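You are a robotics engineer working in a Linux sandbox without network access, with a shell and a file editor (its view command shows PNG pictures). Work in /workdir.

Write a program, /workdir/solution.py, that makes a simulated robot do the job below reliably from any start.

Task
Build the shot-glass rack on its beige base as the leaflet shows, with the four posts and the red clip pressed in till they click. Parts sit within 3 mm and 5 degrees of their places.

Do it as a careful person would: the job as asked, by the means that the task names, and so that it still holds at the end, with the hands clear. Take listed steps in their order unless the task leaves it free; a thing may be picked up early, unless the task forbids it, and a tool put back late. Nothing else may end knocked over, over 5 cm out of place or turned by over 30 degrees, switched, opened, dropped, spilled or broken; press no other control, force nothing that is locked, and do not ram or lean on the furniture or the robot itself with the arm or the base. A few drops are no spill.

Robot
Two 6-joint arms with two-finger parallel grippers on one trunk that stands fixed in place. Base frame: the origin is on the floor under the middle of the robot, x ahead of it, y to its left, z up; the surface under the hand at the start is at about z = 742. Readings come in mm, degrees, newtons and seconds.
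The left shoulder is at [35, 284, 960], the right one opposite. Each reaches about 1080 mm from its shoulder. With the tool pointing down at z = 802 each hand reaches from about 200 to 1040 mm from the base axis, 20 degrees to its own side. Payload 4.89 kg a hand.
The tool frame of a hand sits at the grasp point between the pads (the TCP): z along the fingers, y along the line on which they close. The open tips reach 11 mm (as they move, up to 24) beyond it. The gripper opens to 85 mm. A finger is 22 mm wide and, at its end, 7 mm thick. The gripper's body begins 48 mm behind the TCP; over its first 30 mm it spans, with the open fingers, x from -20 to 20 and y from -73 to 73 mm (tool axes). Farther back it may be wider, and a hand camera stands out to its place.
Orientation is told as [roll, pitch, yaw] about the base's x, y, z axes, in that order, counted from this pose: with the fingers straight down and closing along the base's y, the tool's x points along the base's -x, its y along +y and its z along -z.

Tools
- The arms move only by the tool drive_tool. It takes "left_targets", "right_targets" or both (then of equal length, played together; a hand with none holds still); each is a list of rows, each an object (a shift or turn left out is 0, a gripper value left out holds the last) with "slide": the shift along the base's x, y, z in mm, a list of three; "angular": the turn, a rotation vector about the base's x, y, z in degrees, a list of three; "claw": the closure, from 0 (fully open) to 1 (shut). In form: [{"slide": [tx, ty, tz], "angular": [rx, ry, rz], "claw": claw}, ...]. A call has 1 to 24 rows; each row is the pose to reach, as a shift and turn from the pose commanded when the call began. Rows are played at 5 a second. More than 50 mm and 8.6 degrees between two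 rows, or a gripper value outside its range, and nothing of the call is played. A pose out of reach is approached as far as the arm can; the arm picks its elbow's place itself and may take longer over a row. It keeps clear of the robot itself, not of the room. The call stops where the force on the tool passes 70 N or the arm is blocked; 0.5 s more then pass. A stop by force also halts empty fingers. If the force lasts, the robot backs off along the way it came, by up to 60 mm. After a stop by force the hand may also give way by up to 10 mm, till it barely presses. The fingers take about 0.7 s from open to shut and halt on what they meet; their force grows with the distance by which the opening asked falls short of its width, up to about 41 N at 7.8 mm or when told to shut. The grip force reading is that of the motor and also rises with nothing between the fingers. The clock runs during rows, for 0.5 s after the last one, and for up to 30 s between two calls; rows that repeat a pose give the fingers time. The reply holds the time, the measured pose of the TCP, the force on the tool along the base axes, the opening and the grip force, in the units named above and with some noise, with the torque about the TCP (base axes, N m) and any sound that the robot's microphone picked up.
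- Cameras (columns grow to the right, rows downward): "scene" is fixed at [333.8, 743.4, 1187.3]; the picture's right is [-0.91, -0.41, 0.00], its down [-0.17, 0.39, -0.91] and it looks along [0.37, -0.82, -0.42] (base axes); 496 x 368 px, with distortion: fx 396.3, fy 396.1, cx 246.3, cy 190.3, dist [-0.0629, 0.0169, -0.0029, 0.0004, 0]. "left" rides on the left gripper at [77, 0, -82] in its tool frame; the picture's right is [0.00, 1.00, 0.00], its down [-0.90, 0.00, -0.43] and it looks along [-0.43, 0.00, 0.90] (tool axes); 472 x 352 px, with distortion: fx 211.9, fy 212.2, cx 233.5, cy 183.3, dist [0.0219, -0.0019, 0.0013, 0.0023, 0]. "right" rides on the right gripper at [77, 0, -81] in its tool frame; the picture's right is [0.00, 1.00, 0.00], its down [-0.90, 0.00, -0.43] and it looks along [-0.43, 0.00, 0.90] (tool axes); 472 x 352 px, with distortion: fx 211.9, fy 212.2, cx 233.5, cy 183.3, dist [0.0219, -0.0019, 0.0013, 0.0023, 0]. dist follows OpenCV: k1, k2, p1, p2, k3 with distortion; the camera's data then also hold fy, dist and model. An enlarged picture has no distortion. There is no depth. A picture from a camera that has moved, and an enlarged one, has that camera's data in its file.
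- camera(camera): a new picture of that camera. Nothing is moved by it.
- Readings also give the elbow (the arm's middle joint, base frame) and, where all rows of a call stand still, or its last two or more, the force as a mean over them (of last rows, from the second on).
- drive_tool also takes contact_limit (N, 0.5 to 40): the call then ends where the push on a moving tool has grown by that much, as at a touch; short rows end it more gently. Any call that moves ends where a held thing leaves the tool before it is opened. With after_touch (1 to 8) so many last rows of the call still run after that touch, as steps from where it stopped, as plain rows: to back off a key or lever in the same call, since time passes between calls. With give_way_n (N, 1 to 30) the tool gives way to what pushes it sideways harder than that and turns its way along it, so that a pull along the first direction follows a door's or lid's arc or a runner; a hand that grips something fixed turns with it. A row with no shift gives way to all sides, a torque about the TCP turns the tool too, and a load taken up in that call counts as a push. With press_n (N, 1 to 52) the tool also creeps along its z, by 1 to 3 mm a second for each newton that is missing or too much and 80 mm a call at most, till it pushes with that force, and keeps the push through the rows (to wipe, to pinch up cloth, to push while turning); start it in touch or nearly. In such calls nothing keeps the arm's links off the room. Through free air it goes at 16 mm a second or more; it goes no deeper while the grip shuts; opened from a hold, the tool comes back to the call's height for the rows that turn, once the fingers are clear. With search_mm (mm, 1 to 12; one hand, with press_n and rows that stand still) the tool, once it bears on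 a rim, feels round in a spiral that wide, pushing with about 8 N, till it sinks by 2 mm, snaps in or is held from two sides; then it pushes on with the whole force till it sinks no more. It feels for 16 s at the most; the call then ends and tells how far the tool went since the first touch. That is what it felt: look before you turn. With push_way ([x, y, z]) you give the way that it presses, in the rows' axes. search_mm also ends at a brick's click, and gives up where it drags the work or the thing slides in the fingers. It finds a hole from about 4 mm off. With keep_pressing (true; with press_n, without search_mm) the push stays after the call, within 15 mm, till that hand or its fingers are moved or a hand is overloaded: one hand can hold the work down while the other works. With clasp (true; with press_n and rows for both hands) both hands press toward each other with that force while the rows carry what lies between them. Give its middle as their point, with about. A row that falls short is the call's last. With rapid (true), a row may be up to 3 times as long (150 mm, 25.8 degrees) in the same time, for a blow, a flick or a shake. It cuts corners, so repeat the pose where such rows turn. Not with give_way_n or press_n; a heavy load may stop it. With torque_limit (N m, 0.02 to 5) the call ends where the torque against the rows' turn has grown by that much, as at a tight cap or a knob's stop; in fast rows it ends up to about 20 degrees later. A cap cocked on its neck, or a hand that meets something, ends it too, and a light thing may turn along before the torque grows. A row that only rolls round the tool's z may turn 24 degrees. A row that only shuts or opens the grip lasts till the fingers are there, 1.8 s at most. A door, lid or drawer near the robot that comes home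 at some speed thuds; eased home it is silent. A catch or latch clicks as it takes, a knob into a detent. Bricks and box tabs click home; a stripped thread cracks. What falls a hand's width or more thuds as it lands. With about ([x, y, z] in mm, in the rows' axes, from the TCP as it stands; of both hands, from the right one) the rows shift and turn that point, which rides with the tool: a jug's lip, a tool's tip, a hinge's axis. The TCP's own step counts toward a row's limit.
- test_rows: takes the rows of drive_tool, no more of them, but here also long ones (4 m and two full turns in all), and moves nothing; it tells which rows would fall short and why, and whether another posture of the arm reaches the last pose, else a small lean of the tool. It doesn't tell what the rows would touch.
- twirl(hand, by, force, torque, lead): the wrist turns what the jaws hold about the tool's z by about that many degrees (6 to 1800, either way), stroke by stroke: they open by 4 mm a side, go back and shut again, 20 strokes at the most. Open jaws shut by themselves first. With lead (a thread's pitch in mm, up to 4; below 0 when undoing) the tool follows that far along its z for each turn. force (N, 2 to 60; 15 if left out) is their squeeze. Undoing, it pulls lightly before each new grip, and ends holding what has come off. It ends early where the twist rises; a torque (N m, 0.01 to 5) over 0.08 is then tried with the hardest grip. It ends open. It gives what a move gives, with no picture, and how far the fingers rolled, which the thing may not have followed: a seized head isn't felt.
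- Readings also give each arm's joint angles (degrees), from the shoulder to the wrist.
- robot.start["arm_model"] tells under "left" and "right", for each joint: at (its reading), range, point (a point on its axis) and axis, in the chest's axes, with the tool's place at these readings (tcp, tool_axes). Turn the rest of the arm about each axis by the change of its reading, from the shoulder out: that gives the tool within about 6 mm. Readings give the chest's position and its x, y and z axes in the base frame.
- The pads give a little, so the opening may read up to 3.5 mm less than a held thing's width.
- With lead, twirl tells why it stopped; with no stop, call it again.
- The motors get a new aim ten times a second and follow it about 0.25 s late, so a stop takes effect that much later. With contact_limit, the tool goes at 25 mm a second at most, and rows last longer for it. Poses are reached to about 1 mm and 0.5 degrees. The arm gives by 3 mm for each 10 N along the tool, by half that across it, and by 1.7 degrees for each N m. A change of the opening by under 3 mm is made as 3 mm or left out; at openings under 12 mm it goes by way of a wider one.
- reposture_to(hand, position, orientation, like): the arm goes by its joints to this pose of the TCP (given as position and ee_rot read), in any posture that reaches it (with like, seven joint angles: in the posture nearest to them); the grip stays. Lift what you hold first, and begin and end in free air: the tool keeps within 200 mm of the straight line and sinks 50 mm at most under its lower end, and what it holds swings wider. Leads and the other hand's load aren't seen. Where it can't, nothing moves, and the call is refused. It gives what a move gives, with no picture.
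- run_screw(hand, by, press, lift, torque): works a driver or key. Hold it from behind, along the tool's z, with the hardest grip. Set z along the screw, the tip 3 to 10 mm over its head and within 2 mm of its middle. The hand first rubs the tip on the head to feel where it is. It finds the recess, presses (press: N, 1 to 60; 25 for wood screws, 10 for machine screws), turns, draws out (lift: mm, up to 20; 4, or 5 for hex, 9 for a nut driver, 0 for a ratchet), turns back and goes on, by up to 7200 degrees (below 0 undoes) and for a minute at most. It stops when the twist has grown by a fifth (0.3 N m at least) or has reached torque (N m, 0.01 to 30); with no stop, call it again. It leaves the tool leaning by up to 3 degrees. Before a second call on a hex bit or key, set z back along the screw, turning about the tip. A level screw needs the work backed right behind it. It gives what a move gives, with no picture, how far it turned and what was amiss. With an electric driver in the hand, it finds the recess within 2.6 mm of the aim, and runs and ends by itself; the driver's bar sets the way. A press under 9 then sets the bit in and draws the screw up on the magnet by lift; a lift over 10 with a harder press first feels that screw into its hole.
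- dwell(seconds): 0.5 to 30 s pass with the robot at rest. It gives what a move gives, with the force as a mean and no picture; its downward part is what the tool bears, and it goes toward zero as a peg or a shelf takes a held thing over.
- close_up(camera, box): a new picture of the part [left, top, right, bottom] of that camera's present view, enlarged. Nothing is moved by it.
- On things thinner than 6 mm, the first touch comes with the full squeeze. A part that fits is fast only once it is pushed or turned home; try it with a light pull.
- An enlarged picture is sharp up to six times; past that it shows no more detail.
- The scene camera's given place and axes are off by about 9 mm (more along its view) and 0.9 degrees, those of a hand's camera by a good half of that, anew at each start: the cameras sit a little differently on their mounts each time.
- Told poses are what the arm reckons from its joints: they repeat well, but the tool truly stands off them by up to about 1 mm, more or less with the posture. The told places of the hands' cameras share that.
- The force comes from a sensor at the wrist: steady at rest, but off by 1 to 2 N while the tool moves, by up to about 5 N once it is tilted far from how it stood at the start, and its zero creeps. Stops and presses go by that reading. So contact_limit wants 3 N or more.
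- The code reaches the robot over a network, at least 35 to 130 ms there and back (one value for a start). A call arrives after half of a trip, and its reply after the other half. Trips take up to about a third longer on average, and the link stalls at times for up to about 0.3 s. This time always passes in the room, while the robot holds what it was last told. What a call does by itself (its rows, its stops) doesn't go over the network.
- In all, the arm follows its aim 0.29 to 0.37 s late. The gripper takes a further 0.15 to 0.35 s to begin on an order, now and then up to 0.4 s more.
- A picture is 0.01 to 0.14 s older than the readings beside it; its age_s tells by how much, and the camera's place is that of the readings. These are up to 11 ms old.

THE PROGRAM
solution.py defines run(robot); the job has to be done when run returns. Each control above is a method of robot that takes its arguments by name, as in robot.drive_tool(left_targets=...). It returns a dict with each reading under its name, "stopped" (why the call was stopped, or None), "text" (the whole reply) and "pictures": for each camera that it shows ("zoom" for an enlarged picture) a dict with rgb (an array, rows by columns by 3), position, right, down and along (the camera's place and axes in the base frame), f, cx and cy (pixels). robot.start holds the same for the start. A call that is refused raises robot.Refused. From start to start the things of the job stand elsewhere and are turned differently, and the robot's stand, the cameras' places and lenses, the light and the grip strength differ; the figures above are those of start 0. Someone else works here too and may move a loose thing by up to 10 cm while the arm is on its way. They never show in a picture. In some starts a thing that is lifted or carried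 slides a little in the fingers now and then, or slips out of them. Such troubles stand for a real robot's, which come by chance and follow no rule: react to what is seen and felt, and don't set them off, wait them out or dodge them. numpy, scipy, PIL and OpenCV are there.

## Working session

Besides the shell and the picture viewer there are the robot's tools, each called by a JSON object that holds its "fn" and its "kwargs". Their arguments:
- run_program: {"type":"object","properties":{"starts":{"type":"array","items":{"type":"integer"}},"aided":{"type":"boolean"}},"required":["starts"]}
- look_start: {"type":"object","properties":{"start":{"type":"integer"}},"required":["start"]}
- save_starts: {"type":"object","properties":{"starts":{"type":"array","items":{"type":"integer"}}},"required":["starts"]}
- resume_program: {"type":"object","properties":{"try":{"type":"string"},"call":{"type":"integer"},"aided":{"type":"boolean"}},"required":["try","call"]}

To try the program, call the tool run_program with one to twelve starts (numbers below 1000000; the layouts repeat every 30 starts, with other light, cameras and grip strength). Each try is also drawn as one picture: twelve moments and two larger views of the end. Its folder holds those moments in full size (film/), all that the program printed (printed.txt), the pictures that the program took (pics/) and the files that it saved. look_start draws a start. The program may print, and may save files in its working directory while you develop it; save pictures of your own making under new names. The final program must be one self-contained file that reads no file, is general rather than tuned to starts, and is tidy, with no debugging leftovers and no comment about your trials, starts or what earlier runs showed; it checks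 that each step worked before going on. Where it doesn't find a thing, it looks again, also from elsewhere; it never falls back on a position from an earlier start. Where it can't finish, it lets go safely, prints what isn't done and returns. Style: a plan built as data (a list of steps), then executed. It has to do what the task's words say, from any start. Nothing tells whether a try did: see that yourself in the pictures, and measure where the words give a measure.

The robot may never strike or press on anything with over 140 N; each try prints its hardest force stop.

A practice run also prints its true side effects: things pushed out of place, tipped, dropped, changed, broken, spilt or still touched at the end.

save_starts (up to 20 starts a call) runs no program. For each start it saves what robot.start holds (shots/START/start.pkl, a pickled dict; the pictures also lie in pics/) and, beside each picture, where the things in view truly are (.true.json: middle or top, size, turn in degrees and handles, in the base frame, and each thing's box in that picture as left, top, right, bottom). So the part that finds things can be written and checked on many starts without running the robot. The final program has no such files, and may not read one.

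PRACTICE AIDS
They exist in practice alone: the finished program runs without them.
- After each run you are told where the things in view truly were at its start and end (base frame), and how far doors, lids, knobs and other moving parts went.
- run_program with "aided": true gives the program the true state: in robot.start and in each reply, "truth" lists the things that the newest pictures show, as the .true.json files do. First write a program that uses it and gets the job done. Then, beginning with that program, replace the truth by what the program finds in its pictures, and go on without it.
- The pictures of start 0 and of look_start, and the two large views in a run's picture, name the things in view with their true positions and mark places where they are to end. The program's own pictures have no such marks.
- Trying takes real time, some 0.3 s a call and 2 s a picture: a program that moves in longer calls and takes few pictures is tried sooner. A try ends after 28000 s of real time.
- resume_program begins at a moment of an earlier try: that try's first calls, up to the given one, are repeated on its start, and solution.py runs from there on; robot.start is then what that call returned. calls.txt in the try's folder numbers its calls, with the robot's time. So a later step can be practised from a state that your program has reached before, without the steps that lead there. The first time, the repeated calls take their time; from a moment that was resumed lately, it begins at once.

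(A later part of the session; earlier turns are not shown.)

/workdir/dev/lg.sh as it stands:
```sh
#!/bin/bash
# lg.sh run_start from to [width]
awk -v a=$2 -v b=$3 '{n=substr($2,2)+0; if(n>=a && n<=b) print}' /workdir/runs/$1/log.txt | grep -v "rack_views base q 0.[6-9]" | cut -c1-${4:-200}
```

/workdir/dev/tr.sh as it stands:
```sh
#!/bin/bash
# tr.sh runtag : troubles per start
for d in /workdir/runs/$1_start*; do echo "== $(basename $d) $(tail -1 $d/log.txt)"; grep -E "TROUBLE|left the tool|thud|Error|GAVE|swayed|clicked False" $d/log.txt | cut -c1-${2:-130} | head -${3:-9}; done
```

{"fn": "run_program", "kwargs": {"starts": [20,21,22,23,24,25,26,27], "aided": true}}

```text
start 20: the program ran to its end; ended at 871 s after 476 calls; force stops 0; side effects: none; picture: runs/015_start20/film.png
truly, at the start (base frame, mm): glass rack base middle [636.0, 52.0, 762.0], turned 88.0 degrees; long divider middle [653.0, -164.0, 771.0], turned 6.0 degrees; long divider middle [659.0, -231.0, 771.0], turned 6.0 degrees; long divider middle [670.0, -333.0, 771.0], turned 6.0 degrees; short divider middle [656.0, -198.0, 771.0], turned 6.0 degrees; short divider middle [663.0, -265.0, 771.0], turned 6.0 degrees; short divider middle [666.0, -299.0, 771.0], turned 6.0 degrees; short divider middle [673.0, -367.0, 771.0], turned 6.0 degrees; long rail middle [699.0, 224.0, 749.0], turned 5.0 degrees; short rail middle [668.0, 282.0, 749.0], turned 1.0 degrees; long rail middle [719.0, 330.0, 749.0], turned 179.0 degrees; short rail middle [594.0, 381.0, 749.0], turned 5.0 degrees; corner post middle [806.0, 127.0, 783.0], turned -79.0 degrees; corner post middle [815.0, 78.0, 783.0], turned -79.0 degrees; corner post middle [864.0, 236.0, 751.0],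 turned 98.0 degrees; corner post middle [832.0, -54.0, 751.0], turned -90.0 degrees
truly, at the end (base frame, mm): glass rack base middle [636.0, 57.0, 762.0], turned 88.0 degrees; long divider middle [677.0, 55.0, 772.0], turned 88.0 degrees; long divider middle [633.0, 57.0, 772.0], turned 88.0 degrees; long divider middle [589.0, 58.0, 772.0], turned 88.0 degrees; short divider middle [631.0, -9.0, 773.0], turned -2.0 degrees; short divider middle [633.0, 35.0, 773.0], turned -2.0 degrees; short divider middle [634.0, 79.0, 773.0], turned -2.0 degrees; short divider middle [635.0, 123.0, 773.0], turned -2.0 degrees; long rail middle [538.0, 60.0, 832.0], turned -92.0 degrees; short rail middle [629.0, -60.0, 831.0], turned -2.0 degrees; long rail middle [728.0, 54.0, 832.0], turned 88.0 degrees; short rail middle [637.0, 174.0, 831.0], turned -2.0 degrees; corner post middle [534.0, -57.0, 807.0], turned -150.0 degrees; corner post middle [724.0, -64.0, 807.0], turned -92.0 degrees; corner post middle [732.0, 170.0, 807.0], turned 118.0 degrees; corner post middle [542.0, 177.0, 807.0], turned 34.0 degrees

start 21: the program ran to its end; ended at 1090 s after 595 calls; force stops 0; side effects: none; picture: runs/015_start21/film.png
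truly, at the start (base frame, mm): glass rack base middle [734.0, 106.0, 762.0], turned -85.0 degrees; long divider middle [612.0, -105.0, 771.0], turned 25.0 degrees; long divider middle [641.0, -167.0, 771.0], turned 25.0 degrees; long divider middle [684.0, -260.0, 771.0], turned 25.0 degrees; short divider middle [626.0, -136.0, 771.0], turned 25.0 degrees; short divider middle [655.0, -198.0, 771.0], turned 25.0 degrees; short divider middle [670.0, -229.0, 771.0], turned 25.0 degrees; short divider middle [698.0, -290.0, 771.0], turned 25.0 degrees; long rail middle [735.0, 273.0, 749.0], turned 0.0 degrees; short rail middle [749.0, 324.0, 749.0], turned 5.0 degrees; long rail middle [681.0, 376.0, 749.0], turned 2.0 degrees; short rail middle [728.0, 436.0, 749.0], turned -4.0 degrees; corner post middle [895.0, 349.0, 751.0], turned -88.0 degrees; corner post middle [912.0, 236.0, 751.0], turned 135.0 degrees; corner post middle [896.0, 83.0, 783.0], turned -86.0 degrees; corner post middle [899.0, 33.0, 783.0], turned -86.0 degrees
truly, at the end (base frame, mm): glass rack base middle [734.0, 106.0, 762.0], turned -86.0 degrees; long divider middle [737.0, 106.0, 772.0], turned 94.0 degrees; long divider middle [781.0, 109.0, 772.0], turned 94.0 degrees; long divider middle [693.0, 102.0, 772.0], turned 94.0 degrees; short divider middle [736.0, 128.0, 773.0], turned 4.0 degrees; short divider middle [739.0, 84.0, 773.0], turned 5.0 degrees; short divider middle [732.0, 172.0, 773.0], turned 4.0 degrees; short divider middle [742.0, 40.0, 773.0], turned 4.0 degrees; long rail middle [832.0, 113.0, 832.0], turned -86.0 degrees; short rail middle [746.0, -11.0, 831.0], turned 4.0 degrees; long rail middle [642.0, 98.0, 832.0], turned -86.0 degrees; short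 rail middle [728.0, 223.0, 831.0], turned 5.0 degrees; corner post middle [841.0, -3.0, 807.0], turned 104.0 degrees; corner post middle [652.0, -18.0, 807.0], turned -25.0 degrees; corner post middle [823.0, 230.0, 807.0], turned -55.0 degrees; corner post middle [633.0, 215.0, 807.0], turned 91.0 degrees

start 22: the program ran to its end; ended at 870 s after 462 calls; force stops 0; side effects: none; picture: runs/015_start22/film.png
truly, at the start (base frame, mm): glass rack base middle [636.0, -83.0, 762.0], turned 174.0 degrees; long divider middle [657.0, -255.0, 771.0], turned 3.0 degrees; long divider middle [660.0, -323.0, 771.0], turned 3.0 degrees; long divider middle [665.0, -425.0, 771.0], turned 3.0 degrees; short divider middle [659.0, -289.0, 771.0], turned 3.0 degrees; short divider middle [662.0, -357.0, 771.0], turned 3.0 degrees; short divider middle [663.0, -391.0, 771.0], turned 3.0 degrees; short divider middle [666.0, -459.0, 771.0], turned 3.0 degrees; long rail middle [749.0, 126.0, 749.0], turned -1.0 degrees; short rail middle [610.0, 77.0, 749.0], turned -176.0 degrees; long rail middle [758.0, 237.0, 749.0], turned 0.0 degrees; short rail middle [720.0, 187.0, 749.0], turned 1.0 degrees; corner post middle [843.0, 50.0, 783.0], turned -90.0 degrees; corner post middle [816.0, 83.0, 751.0], turned -178.0 degrees; corner post middle [829.0, -280.0, 751.0], turned -20.0 degrees; corner post middle [932.0, -374.0, 750.0], turned 57.0 degrees
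truly, at the end (base frame, mm): glass rack base middle [637.0, -82.0, 762.0], turned 174.0 degrees; long divider middle [637.0, -85.0, 772.0], turned -6.0 degrees; long divider middle [632.0, -129.0, 772.0], turned -6.0 degrees; long divider middle [641.0, -41.0, 772.0], turned -6.0 degrees; short divider middle [658.0, -87.0, 773.0], turned 84.0 degrees; short divider middle [615.0, -83.0, 773.0], turned 84.0 degrees; short divider middle [702.0, -91.0, 773.0], turned 84.0 degrees; short divider middle [571.0, -78.0, 773.0], turned 84.0 degrees; long rail middle [646.0, 10.0, 832.0], turned -5.0 degrees; short rail middle [520.0, -74.0, 831.0], turned -95.0 degrees; long rail middle [628.0, -180.0, 832.0], turned -6.0 degrees; short rail middle [754.0, -97.0, 831.0], turned -96.0 degrees; corner post middle [762.0, -2.0, 807.0], turned -63.0 degrees; corner post middle [511.0, -168.0, 807.0], turned -27.0 degrees; corner post middle [744.0, -191.0, 807.0], turned -126.0 degrees; corner post middle [529.0, 21.0, 807.0], turned 24.0 degrees

start 23: the program ran to its end; ended at 945 s after 512 calls; force stops 0; side effects: none; picture: runs/015_start23/film.png
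truly, at the start (base frame, mm): glass rack base middle [512.0, -8.0, 762.0], turned 169.0 degrees; long divider middle [611.0, -223.0, 771.0], turned -19.0 degrees; long divider middle [589.0, -287.0, 771.0], turned -19.0 degrees; long divider middle [557.0, -384.0, 771.0], turned -19.0 degrees; short divider middle [600.0, -255.0, 771.0], turned -19.0 degrees; short divider middle [579.0, -320.0, 771.0], turned -19.0 degrees; short divider middle [568.0, -352.0, 771.0], turned -19.0 degrees; short divider middle [546.0, -416.0, 771.0], turned -19.0 degrees; long rail middle [665.0, 171.0, 749.0], turned 0.0 degrees; short rail middle [655.0, 223.0, 749.0], turned 0.0 degrees; long rail middle [622.0, 272.0, 749.0], turned -4.0 degrees; short rail middle [640.0, 329.0, 749.0], turned 1.0 degrees; corner post middle [799.0, -5.0, 783.0], turned -123.0 degrees; corner post middle [761.0, 103.0, 751.0], turned -85.0 degrees; corner post middle [795.0, -205.0, 751.0], turned -164.0 degrees; corner post middle [717.0, -131.0, 783.0], turned -123.0 degrees
truly, at the end (base frame, mm): glass rack base middle [516.0, -10.0, 762.0], turned 168.0 degrees; long divider middle [515.0, -13.0, 772.0], turned -12.0 degrees; long divider middle [524.0, 30.0, 772.0], turned -12.0 degrees; long divider middle [506.0, -56.0, 772.0], turned -12.0 degrees; short divider middle [451.0, 1.0, 773.0], turned 78.0 degrees; short divider middle [580.0, -26.0, 773.0], turned 78.0 degrees; short divider middle [493.0, -8.0, 773.0], turned 78.0 degrees; short divider middle [536.0, -18.0, 773.0], turned 78.0 degrees; long rail middle [534.0, 80.0, 832.0], turned -12.0 degrees; short rail middle [630.0, -37.0, 831.0], turned -102.0 degrees; long rail middle [496.0, -107.0, 832.0], turned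 -12.0 degrees; short rail middle [400.0, 11.0, 831.0], turned -102.0 degrees; corner post middle [610.0, -130.0, 807.0], turned -132.0 degrees; corner post middle [381.0, -82.0, 807.0], turned -33.0 degrees; corner post middle [420.0, 104.0, 807.0], turned 38.0 degrees; corner post middle [649.0, 56.0, 807.0], turned -100.0 degrees

start 24: the program ran to its end; ended at 2029 s after 988 calls; force stops 0; side effects: none; picture: runs/015_start24/film.png
truly, at the start (base frame, mm): glass rack base middle [585.0, 159.0, 762.0], turned -89.0 degrees; long divider middle [642.0, -73.0, 771.0], turned 11.0 degrees; long divider middle [654.0, -140.0, 771.0], turned 11.0 degrees; long divider middle [673.0, -240.0, 771.0], turned 11.0 degrees; short divider middle [648.0, -106.0, 771.0], turned 11.0 degrees; short divider middle [661.0, -173.0, 771.0], turned 11.0 degrees; short divider middle [667.0, -206.0, 771.0], turned 11.0 degrees; short divider middle [680.0, -273.0, 771.0], turned 11.0 degrees; long rail middle [665.0, 330.0, 749.0], turned 1.0 degrees; short rail middle [655.0, 373.0, 749.0], turned 0.0 degrees; long rail middle [727.0, 426.0, 749.0], turned 174.0 degrees; short rail middle [655.0, 477.0, 749.0], turned 0.0 degrees; corner post middle [804.0, 285.0, 751.0], turned -19.0 degrees; corner post middle [782.0, 193.0, 783.0], turned -91.0 degrees; corner post middle [781.0, 143.0, 783.0], turned -91.0 degrees; corner post middle [826.0, 114.0, 751.0], turned 87.0 degrees
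truly, at the end (base frame, mm): glass rack base middle [585.0, 157.0, 762.0], turned -91.0 degrees; long divider middle [545.0, 158.0, 772.0], turned -91.0 degrees; long divider middle [632.0, 156.0, 772.0], turned 89.0 degrees; long divider middle [588.0, 157.0, 772.0], turned 89.0 degrees; short divider middle [589.0, 179.0, 773.0], turned -1.0 degrees; short divider middle [588.0, 135.0, 773.0], turned -1.0 degrees; short divider middle [590.0, 223.0, 773.0], turned -1.0 degrees; short divider middle [587.0, 91.0, 773.0], turned -1.0 degrees; long rail middle [683.0, 155.0, 832.0], turned -91.0 degrees; short rail middle [586.0, 39.0, 831.0], turned -1.0 degrees; long rail middle [493.0, 158.0, 832.0], turned 89.0 degrees; short rail middle [590.0, 273.0, 831.0], turned -1.0 degrees; corner post middle [681.0, 38.0, 807.0], turned -74.0 degrees; corner post middle [496.0, 275.0, 807.0], turned 66.0 degrees; corner post middle [686.0, 272.0, 807.0], turned -91.0 degrees; corner post middle [491.0, 41.0, 807.0], turned -16.0 degrees

start 25: the program ran to its end; ended at 1188 s after 619 calls; force stops 0; side effects: none; picture: runs/015_start25/film.png
truly, at the start (base frame, mm): glass rack base middle [589.0, 100.0, 762.0], turned -90.0 degrees; long divider middle [527.0, -74.0, 771.0], turned -5.0 degrees; long divider middle [521.0, -142.0, 771.0], turned -5.0 degrees; long divider middle [512.0, -244.0, 771.0], turned -5.0 degrees; short divider middle [524.0, -108.0, 771.0], turned -5.0 degrees; short divider middle [518.0, -176.0, 771.0], turned -5.0 degrees; short divider middle [515.0, -210.0, 771.0], turned -5.0 degrees; short divider middle [509.0, -277.0, 771.0], turned -5.0 degrees; long rail middle [619.0, 265.0, 749.0], turned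 4.0 degrees; short rail middle [543.0, 317.0, 749.0], turned 1.0 degrees; long rail middle [553.0, 371.0, 749.0], turned 1.0 degrees; short rail middle [685.0, 427.0, 749.0], turned 179.0 degrees; corner post middle [739.0, 356.0, 751.0], turned 86.0 degrees; corner post middle [743.0, 150.0, 783.0], turned -90.0 degrees; corner post middle [761.0, 16.0, 753.0], turned -180.0 degrees; corner post middle [678.0, -241.0, 751.0], turned -115.0 degrees
truly, at the end (base frame, mm): glass rack base middle [589.0, 103.0, 762.0], turned -90.0 degrees; long divider middle [592.0, 103.0, 772.0], turned 90.0 degrees; long divider middle [548.0, 102.0, 772.0], turned 90.0 degrees; long divider middle [636.0, 103.0, 772.0], turned 90.0 degrees; short divider middle [591.0, 168.0, 773.0], turned 0.0 degrees; short divider middle [592.0, 37.0, 773.0], turned 0.0 degrees; short divider middle [592.0, 81.0, 773.0], turned 0.0 degrees; short divider middle [592.0, 125.0, 773.0], turned 0.0 degrees; long rail middle [687.0, 103.0, 832.0], turned -90.0 degrees; short rail middle [593.0, -15.0, 831.0], turned 0.0 degrees; long rail middle [497.0, 102.0, 832.0], turned -90.0 degrees; short rail middle [591.0, 219.0, 831.0], turned -180.0 degrees; corner post middle [687.0, -14.0, 807.0], turned 89.0 degrees; corner post middle [686.0, 220.0, 807.0], turned -90.0 degrees; corner post middle [496.0, 219.0, 807.0], turned -163.0 degrees; corner post middle [497.0, -15.0, 807.0], turned -179.0 degrees

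start 26: the program ran to its end; ended at 813 s after 463 calls; force stops 0; side effects: none; picture: runs/015_start26/film.png
truly, at the start (base frame, mm): glass rack base middle [669.0, 45.0, 762.0], turned -98.0 degrees; long divider middle [603.0, -160.0, 771.0], turned 23.0 degrees; long divider middle [629.0, -222.0, 771.0], turned 23.0 degrees; long divider middle [668.0, -317.0, 771.0], turned 23.0 degrees; short divider middle [616.0, -191.0, 771.0], turned 23.0 degrees; short divider middle [642.0, -254.0, 771.0], turned 23.0 degrees; short divider middle [655.0, -285.0, 771.0], turned 23.0 degrees; short divider middle [681.0, -348.0, 771.0], turned 23.0 degrees; long rail middle [722.0, 223.0, 749.0], turned -2.0 degrees; short rail middle [722.0, 268.0, 749.0], turned 0.0 degrees; long rail middle [782.0, 331.0, 749.0], turned 1.0 degrees; short rail middle [695.0, 382.0, 749.0], turned -3.0 degrees; corner post middle [831.0, 165.0, 783.0], turned -89.0 degrees; corner post middle [832.0, 115.0, 783.0], turned -89.0 degrees; corner post middle [832.0, 65.0, 783.0], turned -89.0 degrees; corner post middle [867.0, -64.0, 751.0], turned -123.0 degrees
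truly, at the end (base frame, mm): glass rack base middle [671.0, 48.0, 762.0], turned -98.0 degrees; long divider middle [675.0, 48.0, 772.0], turned 82.0 degrees; long divider middle [718.0, 42.0, 772.0], turned 82.0 degrees; long divider middle [631.0, 54.0, 772.0], turned 82.0 degrees; short divider middle [678.0, 70.0, 773.0], turned -8.0 degrees; short divider middle [671.0, 26.0, 773.0], turned -8.0 degrees; short divider middle [684.0, 113.0, 773.0], turned -8.0 degrees; short divider middle [666.0, -17.0, 773.0], turned -8.0 degrees; long rail middle [769.0, 35.0, 832.0], turned -98.0 degrees; short rail middle [690.0, 164.0, 831.0], turned -8.0 degrees; long rail middle [580.0, 61.0, 832.0], turned -98.0 degrees; short rail middle [659.0, -69.0, 831.0], turned -8.0 degrees; corner post middle [564.0, -55.0, 807.0], turned 172.0 degrees; corner post middle [784.0, 151.0, 807.0], turned -67.0 degrees; corner post middle [596.0, 176.0, 807.0], turned 52.0 degrees; corner post middle [753.0, -81.0, 807.0], turned -129.0 degrees

start 27: the program ran to its end; ended at 1019 s after 535 calls; force stops 0; side effects: none; picture: runs/015_start27/film.png
truly, at the start (base frame, mm): glass rack base middle [620.0, 58.0, 762.0], turned -87.0 degrees; long divider middle [581.0, -131.0, 771.0], turned -5.0 degrees; long divider middle [575.0, -199.0, 771.0], turned -5.0 degrees; long divider middle [567.0, -301.0, 771.0], turned -5.0 degrees; short divider middle [578.0, -165.0, 771.0], turned -5.0 degrees; short divider middle [572.0, -233.0, 771.0], turned -5.0 degrees; short divider middle [570.0, -267.0, 771.0], turned -5.0 degrees; short divider middle [564.0, -334.0, 771.0], turned -5.0 degrees; long rail middle [693.0, 230.0, 749.0], turned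 4.0 degrees; short rail middle [623.0, 286.0, 749.0], turned -1.0 degrees; long rail middle [590.0, 330.0, 749.0], turned 1.0 degrees; short rail middle [608.0, 380.0, 749.0], turned -3.0 degrees; corner post middle [882.0, 314.0, 750.0], turned -67.0 degrees; corner post middle [811.0, -30.0, 751.0], turned 117.0 degrees; corner post middle [746.0, -233.0, 751.0], turned -3.0 degrees; corner post middle [747.0, -154.0, 751.0], turned 98.0 degrees
truly, at the end (base frame, mm): glass rack base middle [621.0, 60.0, 762.0], turned -87.0 degrees; long divider middle [624.0, 61.0, 772.0], turned 93.0 degrees; long divider middle [580.0, 58.0, 772.0], turned 93.0 degrees; long divider middle [668.0, 63.0, 772.0], turned 93.0 degrees; short divider middle [628.0, -5.0, 773.0], turned 3.0 degrees; short divider middle [621.0, 126.0, 773.0], turned 3.0 degrees; short divider middle [626.0, 39.0, 773.0], turned 3.0 degrees; short divider middle [623.0, 82.0, 773.0], turned 3.0 degrees; long rail middle [719.0, 66.0, 832.0], turned -87.0 degrees; short rail middle [630.0, -57.0, 831.0], turned 3.0 degrees; long rail middle [529.0, 54.0, 832.0], turned -87.0 degrees; short rail middle [618.0, 177.0, 831.0], turned 3.0 degrees; corner post middle [536.0, -62.0, 807.0], turned -27.0 degrees; corner post middle [523.0, 172.0, 807.0], turned -42.0 degrees; corner post middle [712.0, 182.0, 807.0], turned -73.0 degrees; corner post middle [726.0, -51.0, 807.0], turned -117.0 degrees
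```

```bash
cd /workdir; dev/tr.sh 015 130 16 | grep -v swayed; cat runs/015_start2*/printed.txt | head; for s in 20 21 22 23 24 25 26 27; do echo $s snaps $(grep -c "heard: snap" runs/015_start$s/log.txt) nudges $(grep -c " nudge " runs/015_start$s/log.txt) exam $(grep -c " examine " runs/015_start$s/log.txt) sway $(grep -c swayed runs/015_start$s/log.txt); done
```

```text
== 015_start20   871 #476 end; real 1069.63 cpu 87.42
== 015_start21  1090 #595 end; real 1263.24 cpu 146.28
   93 #47     R {}  gap 0.00 F [-0.8, 0.3, 0.5] z 872.00 stopped in row 3 (right hand): the held thing left the tool; the commande
   93 #47 TROUBLE the long divider slipped out of the jaws
  427 #244     R {}  gap 0.00 F [-0.1, 0.1, 0.4] z 862.00 stopped in row 3 (right hand): the held thing left the tool; the command
  427 #244 TROUBLE the clip slipped out of the jaws
  704 #388 TROUBLE the fingers met something on their way to the post
== 015_start22   870 #462 end; real 1078.38 cpu 110.39
== 015_start23   945 #512 end; real 1163.47 cpu 89.03
  351 #191     R {}  gap 0.00 F [-0.1, 0.3, -1.0] z 872.20 stopped in row 3 (right hand): the held thing left the tool; the comman
  351 #191 TROUBLE the short divider slipped out of the jaws
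== 015_start24  2029 #988 end; real 2653.37 cpu 746.89
  305 #171     R {}  gap 0.00 F [0.3, -0.2, -0.6] z 872.60 stopped in row 3 (right hand): the held thing left the tool; the comman
  305 #171 TROUBLE the short divider slipped out of the jaws
  819 #425 TROUBLE no post is found that the hands can take to its seat
  875 #457 TROUBLE no post is found that the hands can take to its seat
 1212 #560 clicked False [-3.2 -2.7  6.6 -0.5  1.1  0. ]
 1289 #605 clicked False [-3.8  4.7  7.   0.3  1.2  0. ]
 1302 #612 TROUBLE the post is not where it was
== 015_start25  1188 #619 end; real 1402.89 cpu 207.87
  961 #492 TROUBLE the fingers met something on their way to the long rail
== 015_start26   813 #463 end; real 973.81 cpu 69.14
== 015_start27  1019 #535 end; real 1190.75 cpu 97.66
  875 #454     L {}  gap 0.00 F [-0.3, -0.9, 0.1] z 846.70 stopped in row 1 (left hand): the held thing left the tool; the command
  875 #454 TROUBLE the short rail slipped out of the jaws
20 snaps 5 nudges 0 exam 0 sway 5
21 snaps 5 nudges 0 exam 9 sway 1
22 snaps 5 nudges 0 exam 0 sway 0
23 snaps 5 nudges 0 exam 2 sway 4
24 snaps 5 nudges 1 exam 22 sway 13
25 snaps 5 nudges 3 exam 8 sway 2
26 snaps 5 nudges 0 exam 3 sway 2
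27 snaps 5 nudges 0 exam 3 sway 3
```

```bash
cd /workdir && for s in 21 23 24 25 27; do echo == $s; grep -E " nudge | lost |TROUBLE|examine post q|pick post q|pick clip q" runs/015_start$s/log.txt | cut -c1-150; done
```

```text
== 21
   93 #47 TROUBLE the long divider slipped out of the jaws
  147 #79 lost long divider False [ 612.7 -105.3  841.7] 1 [-0.  0.  1.] []
  419 #240   fit056 pick clip q 0.89 [-1.1 -0.3  0.   0.  -0.   1.3]
  427 #244 TROUBLE the clip slipped out of the jaws
  488 #277 lost clip False [873.5 -99.7 829.9] 1 [-0.  0.  1.] []
  501 #281   fit058 pick clip q 0.77 [-1.2 -0.6  0.  -0.  -0.   1.2]
  584 #325   fit066 examine post q 0.48 [ 6.2 -2.8  0.  -0.  -0.   2.1]
  584 #325   fit067 examine post q 0.31 [-4.6  1.2 -0.   0.   0.   1.5]
  596 #329   fit068 pick post q 0.84 [ 0.6 -0.6  0.  -0.  -0.   0. ]
  649 #359   fit075 pick post q 0.86 [ 0.1 -1.   0.   0.  -0.  -0. ]
  701 #386   fit082 pick post q 0.63 [-25.7  -7.7   0.    0.    0.   -1.3]
  704 #388 TROUBLE the fingers met something on their way to the post
  757 #420 lost post False [986.1 -49.5 751.3] 1 [0. 1. 0.] []
  770 #424   fit083 pick post q 0.81 [-0.4 -0.1  0.   0.   0.  -0.3]
  849 #464   fit091 pick post q 0.86 [-1.  -0.6  0.  -0.   0.   0. ]
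== 23
  351 #191 TROUBLE the short divider slipped out of the jaws
  400 #223 lost short divider False [ 600.6 -255.   841.8] 1 [ 0. -0.  1.] []
  453 #250   fit061 pick clip q 0.75 [ 0.1  0.4  0.  -0.   0.   1.2]
  528 #290   fit069 pick post q 0.81 [-0.4 -0.7  0.   0.  -0.  -0. ]
  574 #317   fit076 pick post q 0.88 [ 0.7 -0.2 -0.  -0.  -0.   0. ]
  621 #344   fit083 pick post q 0.81 [-0.6 -1.5  0.  -0.   0.   0.1]
  702 #384   fit091 pick post q 0.78 [ 0.3 -0.3  0.  -0.   0.   0.3]
== 24
  305 #171 TROUBLE the short divider slipped out of the jaws
  358 #203 lost short divider False [ 666.8 -208.   841.6] 1 [-0.  0.  1.] []
  444 #251   fit058 pick clip q 0.92 [-0.4  0.6  0.   0.  -0.  -0.5]
  494 #282   fit065 examine post q 0.41 [-0.9  0.9  0.  -0.  -0.   0. ]
  494 #282   fit066 examine post q 0.25 [-0.8  0.9  0.  -0.  -0.   0. ]
  494 #282   fit067 examine post q 0.53 [-5.1  0.9  0.  -0.   0.   5.1]
  494 #282 nudge  10.20 [801.7 276.9 784.7] [ 9.  26.5  0. ] True
  591 #320   fit068 examine post q 0.15 [-0.5  0.7  0.  -0.  -0.  -0. ]
  591 #320   fit069 examine post q 0.34 [-0.7  0.2  0.   0.  -0.   0. ]
  591 #320 lost post True [782.  192.3 787.2] 1 [-0.  0.  1.] [([782.0, 193.0, 783.0], 0, -91.0)]
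  611 #324   fit070 pick post q 0.69 [ 1.4  0.2 -0.   0.   0.   0.5]
  666 #355   fit080 pick post q 0.78 [ 0.1 -0.2 -0.  -0.   0.   0. ]
  742 #382   fit087 pick post q 0.81 [-1.3  0.5  0.  -0.   0.  -0.2]
  819 #425 TROUBLE no post is found that the hands can take to its seat
  875 #457   fit104 examine post q 0.10 [ 0.7  3.1  0.   0.   0.  -5.9]
  875 #457 TROUBLE no post is found that the hands can take to its seat
  926 #484   fit105 pick post q 0.68 [ 0.5 -0.5  0.  -0.   0.   0. ]
 1225 #567   fit146 pick post q 0.42 [16.3  7.2 -0.   0.   0.  -0.1]
 1302 #612   fit162 pick post q 0.39 [ 11.2 -10.4  -0.   -0.   -0.    0. ]
 1302 #612 TROUBLE the post is not where it was
 1352 #644   fit163 examine post q 0.19 [ 2.7  5.3  0.   0.  -0.   0. ]
 1352 #644 lost post True [681.5  48.2 810.8] 1 [-0.3  0.1  0.9] [([682.0, 46.0, 804.0], 161, -77.0)]
 1373 #648   fit164 pick post q 0.76 [-0.4 -0.2 -0.   0.   0.  -0.4]
 1446 #690   fit177 pick post q 0.39 [14.5 -2.  -0.   0.   0.   0.1]
 1446 #690 TROUBLE the post is not where it was
 1496 #722 lost post True [661.6  60.9 771. ] 1 [-1.  -0.  -0.1] [([673.0, 46.0, 803.0], 155, -147.0)]
 1535 #726   fit178 pick post q 0.47 [-1.6  8.6  0.   0.  -0.  22.3]
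 1541 #728 TROUBLE the fingers met something on their way to the post
 1594 #763 lost post True [665.5  63.5 751. ] 1 [-1. -0.  0.] []
 1634 #767   fit179 pick post q 0.52 [-9.6  3.5  0.   0.   0.  -2.7]
 1637 #769 TROUBLE the fingers met something on their way to the post
 1691 #803 lost post True [671.9  45.4 802.9] 1 [-0.4 -0.  -0.9] [([673.0, 46.0, 803.0], 155, -146.0)]
 1714 #807   fit180 pick post q 0.67 [-2.  -0.9 -0.   0.  -0.   0.9]
 1786 #847 TROUBLE the fingers met something on their way to the long rail
 1832 #881 lost long rail False [665.3 328.5 749. ] 0.75 [-0.  0.  1.] []
== 25
  366 #206   fit056 pick clip q 0.90 [-1.5 -0.6  0.   0.  -0.   0.2]
  400 #228 nudge  10.20 [761.8  23.8 784.7] [ -0.5 -28.    0. ] True
  495 #268   fit063 examine post q 0.89 [ 0.1  0.1  0.  -0.  -0.   0.1]
  495 #268 lost post False [761.7  16.8 750.9] 0.77 [-0.  1.  0.] [([761.0, 16.0, 752.0], 90, -90.0)]
  495 #268 nudge  9.98 [762.1  23.4 784.7] [ -0.1 -28.    0. ] True
  588 #306   fit064 examine post q 0.94 [ 0.3 -0.3  0.  -0.  -0.   0.1]
  588 #306 lost post False [762.   16.4 750.9] 1 [-0.  1.  0.] [([761.0, 11.0, 752.0], 90, -90.0)]
  588 #306 nudge  9.52 [762.1  18.3 784.7] [ -0.1 -28.    0. ] True
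  674 #344   fit065 examine post q 0.89 [ 0.1 -0.5  0.  -0.  -0.   0.1]
  674 #344 lost post False [762.1  11.3 750.9] 1 [-0.  1.  0.] [([761.0, -13.0, 752.0], 90, -90.0)]
  687 #348   fit066 pick post q 0.80 [ 0.2 -0.   0.   0.   0.  -0.1]
  759 #386   fit074 pick post q 0.75 [ 0.2  0.2 -0.  -0.   0.   0. ]
  806 #413   fit081 pick post q 0.83 [ 0.4 -0.1  0.   0.   0.   0. ]
  877 #452   fit089 pick post q 0.76 [ 0.4 -0.9  0.  -0.   0.  -0. ]
  961 #492 TROUBLE the fingers met something on their way to the long rail
 1013 #526 lost long rail False [619.5 264.9 748.9] 0.74 [-0. -0.  1.] []
== 27
  370 #197   fit050 pick clip q 0.90 [-0.2  0.8  0.   0.  -0.  -1.8]
  454 #236   fit058 pick post q 0.80 [-0.1 -0.1  0.  -0.   0.   0.3]
  556 #287   fit067 pick post q 0.74 [-0.   0.3  0.   0.   0.  -0.1]
  628 #325   fit075 pick post q 0.93 [-0.8 -0.8 -0.   0.   0.  -0.1]
  711 #366   fit083 pick post q 0.73 [ 0.2 -0.6  0.  -0.   0.   0. ]
  875 #454 TROUBLE the short rail slipped out of the jaws
  922 #486 lost short rail False [621.9 286.7 829.3] 1 [0. 0. 1.] []
```

```bash
cd /workdir && dev/lg.sh 015_start24 425 530 170 | grep -v "route \[" | head -60; python3 - <<'E'
import cv2,numpy as np
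ims=[cv2.imread(f'/workdir/runs/{t}/fits/{n:03d}.jpg') for t,n in [('015_start24',65),('015_start24',68),('015_start24',105),('015_start24',106)]]
ims=[np.pad(i,((0,0),(0,1416-i.shape[1]),(0,0))) for i in ims]
cv2.imwrite('/tmp/a.png',np.vstack(ims))
E
```

```text
  819 #425 TROUBLE no post is found that the hands can take to its seat
  831 #429 survey post
  841 #449 examine post
  875 #457   fit104 examine post q 0.10 [ 0.7  3.1  0.   0.   0.  -5.9]
  875 #457 base [589.5 158.  741.1] 0.64 dhol 76 (661 -175); llea 100 (947 90); lrai 76 (665 329); lrai 73 (727 425); nnei 100 (764 673); phol 81 (782 167); srai 75 (655 
  875 #457 TROUBLE no post is found that the hands can take to its seat
  887 #459 survey post
  896 #479 base [589.4 157.5 741. ] 0.57 dhol 75 (662 -175); llea 100 (947 90); lrai 73 (664 328); lrai 70 (727 425); nnei 100 (764 673); ppos 62 (816 298); phol 81 (782 
  896 #479   route post [816.5 298.  751. ] 0.62 8.2 left0 w20 open32 > right0
  896 #479 pick post 
  926 #483     L {'contact_limit': 12}  gap 31.70 F [0.0, 0.0, -0.6] z 836.40 
  926 #484   fit105 pick post q 0.68 [ 0.5 -0.5  0.  -0.   0.   0. ]
  931 #486     L {'contact_limit': 5}  gap 31.70 F [0.2, 1.1, 0.3] z 766.30 
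  932 #487     L {} 1.00 gap 19.50 F [0.2, 1.2, 0.5] z 766.30 
  934 #488 hand_over 
  942 #494   fit106 measure_load post q 0.55 [-0.5  1.1  0.2 -0.  -0.4 -0.9]
  947 #496     R {'contact_limit': 5}  gap 31.70 F [-0.7, -0.5, 1.4] z 1000.00 
  949 #497     R {} 1.00 gap 19.50 F [-0.7, 0.2, 2.0] z 1000.00 
  951 #499 place  post
  960 #502     R {'contact_limit': 12}  gap 19.50 F [-0.2, -0.2, -0.3] z 852.60 
  964 #505   fit109 measure_load post q 0.44 [-10.4   0.4  15.   -0.5  20.4   0.1]
  984 #508   fit112 measure_load post q 0.50 [  9.7  -0.8 -13.7   0.4 -20.9  -0.1]
 1008 #511   fit115 measure_load post q 0.47 [-10.   -1.8  -0.5  -0.3 -24.6  -0.1]
 1027 #514   fit118 measure_load post q 0.56 [10.5  1.2  0.4  0.2 23.8  0. ]
 1035 #517     R {'contact_limit': 6}  gap 19.50 F [-0.4, -0.3, 0.2] z 833.10 stopped in row 6 (right hand): touch
 1035 #517 left [-0.6  0.3 -5.1 -0.1 -0.3 -0.3]
 1039 #518     R {'press_n': 5}  gap 19.50 F [-2.1, 0.5, 6.0] z 833.20 
 1039 #518 swayed [-0.6 -0.3 -5.2 -0.2 -0.4 -0.3]
 1040 #521   fit121 measure_load post q 0.46 [ -9.   -1.   -2.9  -0.1 -24.5  -0. ]
 1059 #524   fit124 measure_load post q 0.59 [ 9.   0.8  2.7 -0.2 24.6 -0. ]
 1064 #527   fit127 measure_load post q 0.47 [-3.3  0.4  0.9  0.   8.8 -0. ]
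 1083 #530   fit130 measure_load post q 0.55 [  5.2  -0.1  -0.1  -0.3 -16.    0. ]
```

View /tmp/a.png

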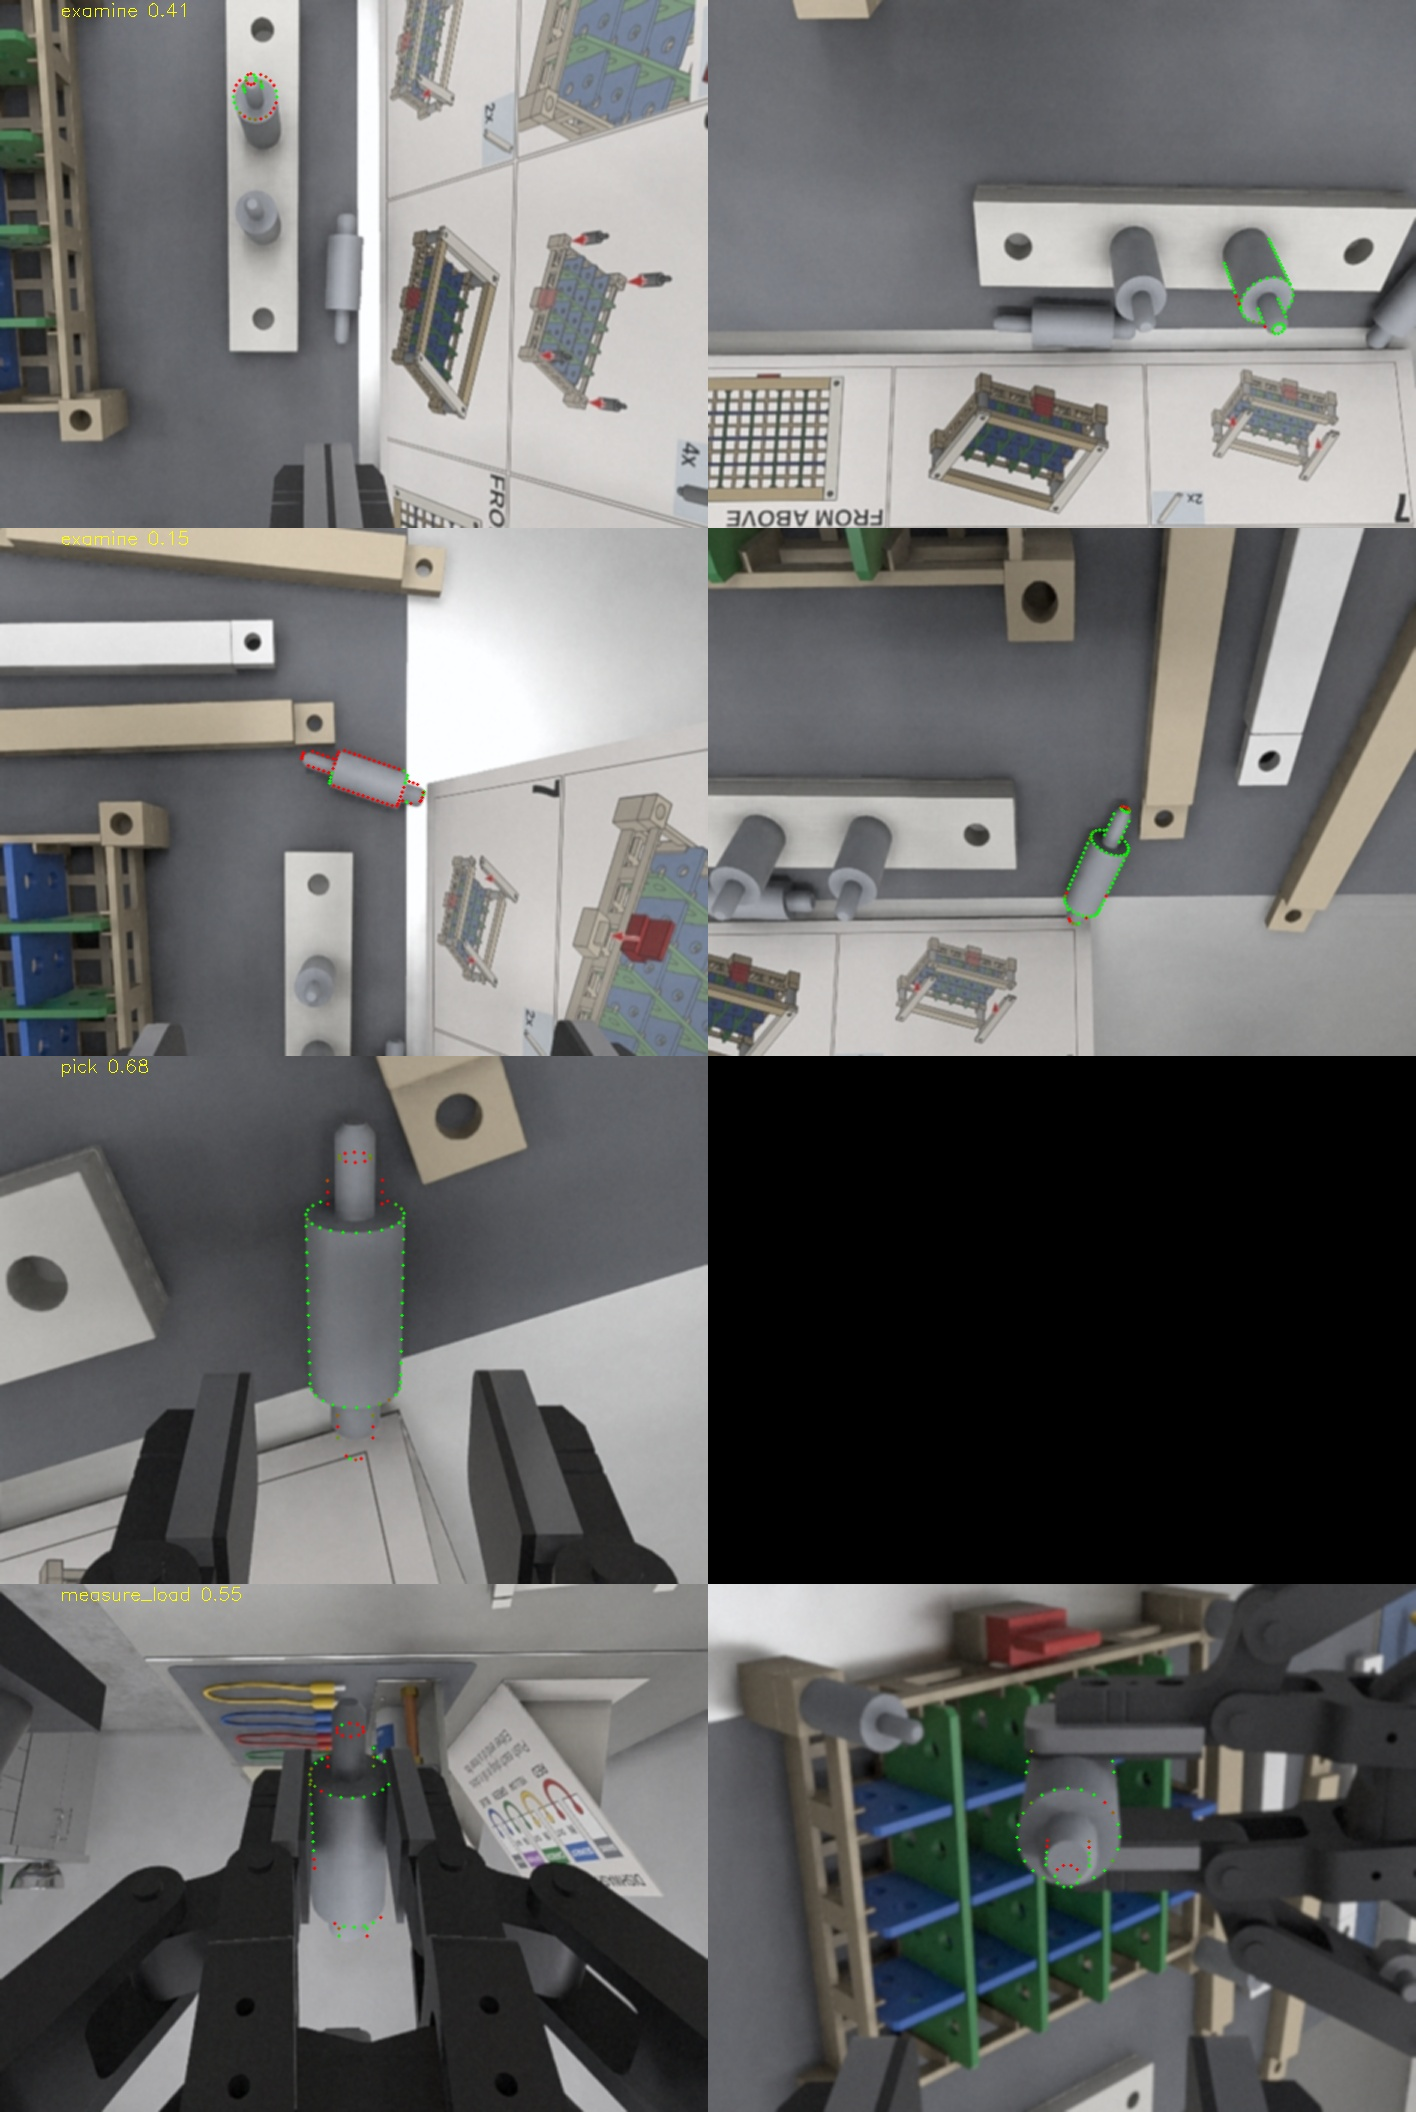

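```bash
cd /workdir && wc -l src/*.py && ls
```

```text
   66 src/a_geometry.py
  323 src/b_shapes.py
  521 src/c_vision.py
  188 src/d_arms.py
  266 src/e_grasps.py
  415 src/f_builder.py
   21 src/g_plan.py
 1800 total
backup
dev
pics
runs
shots
solution.py
src
start0
```

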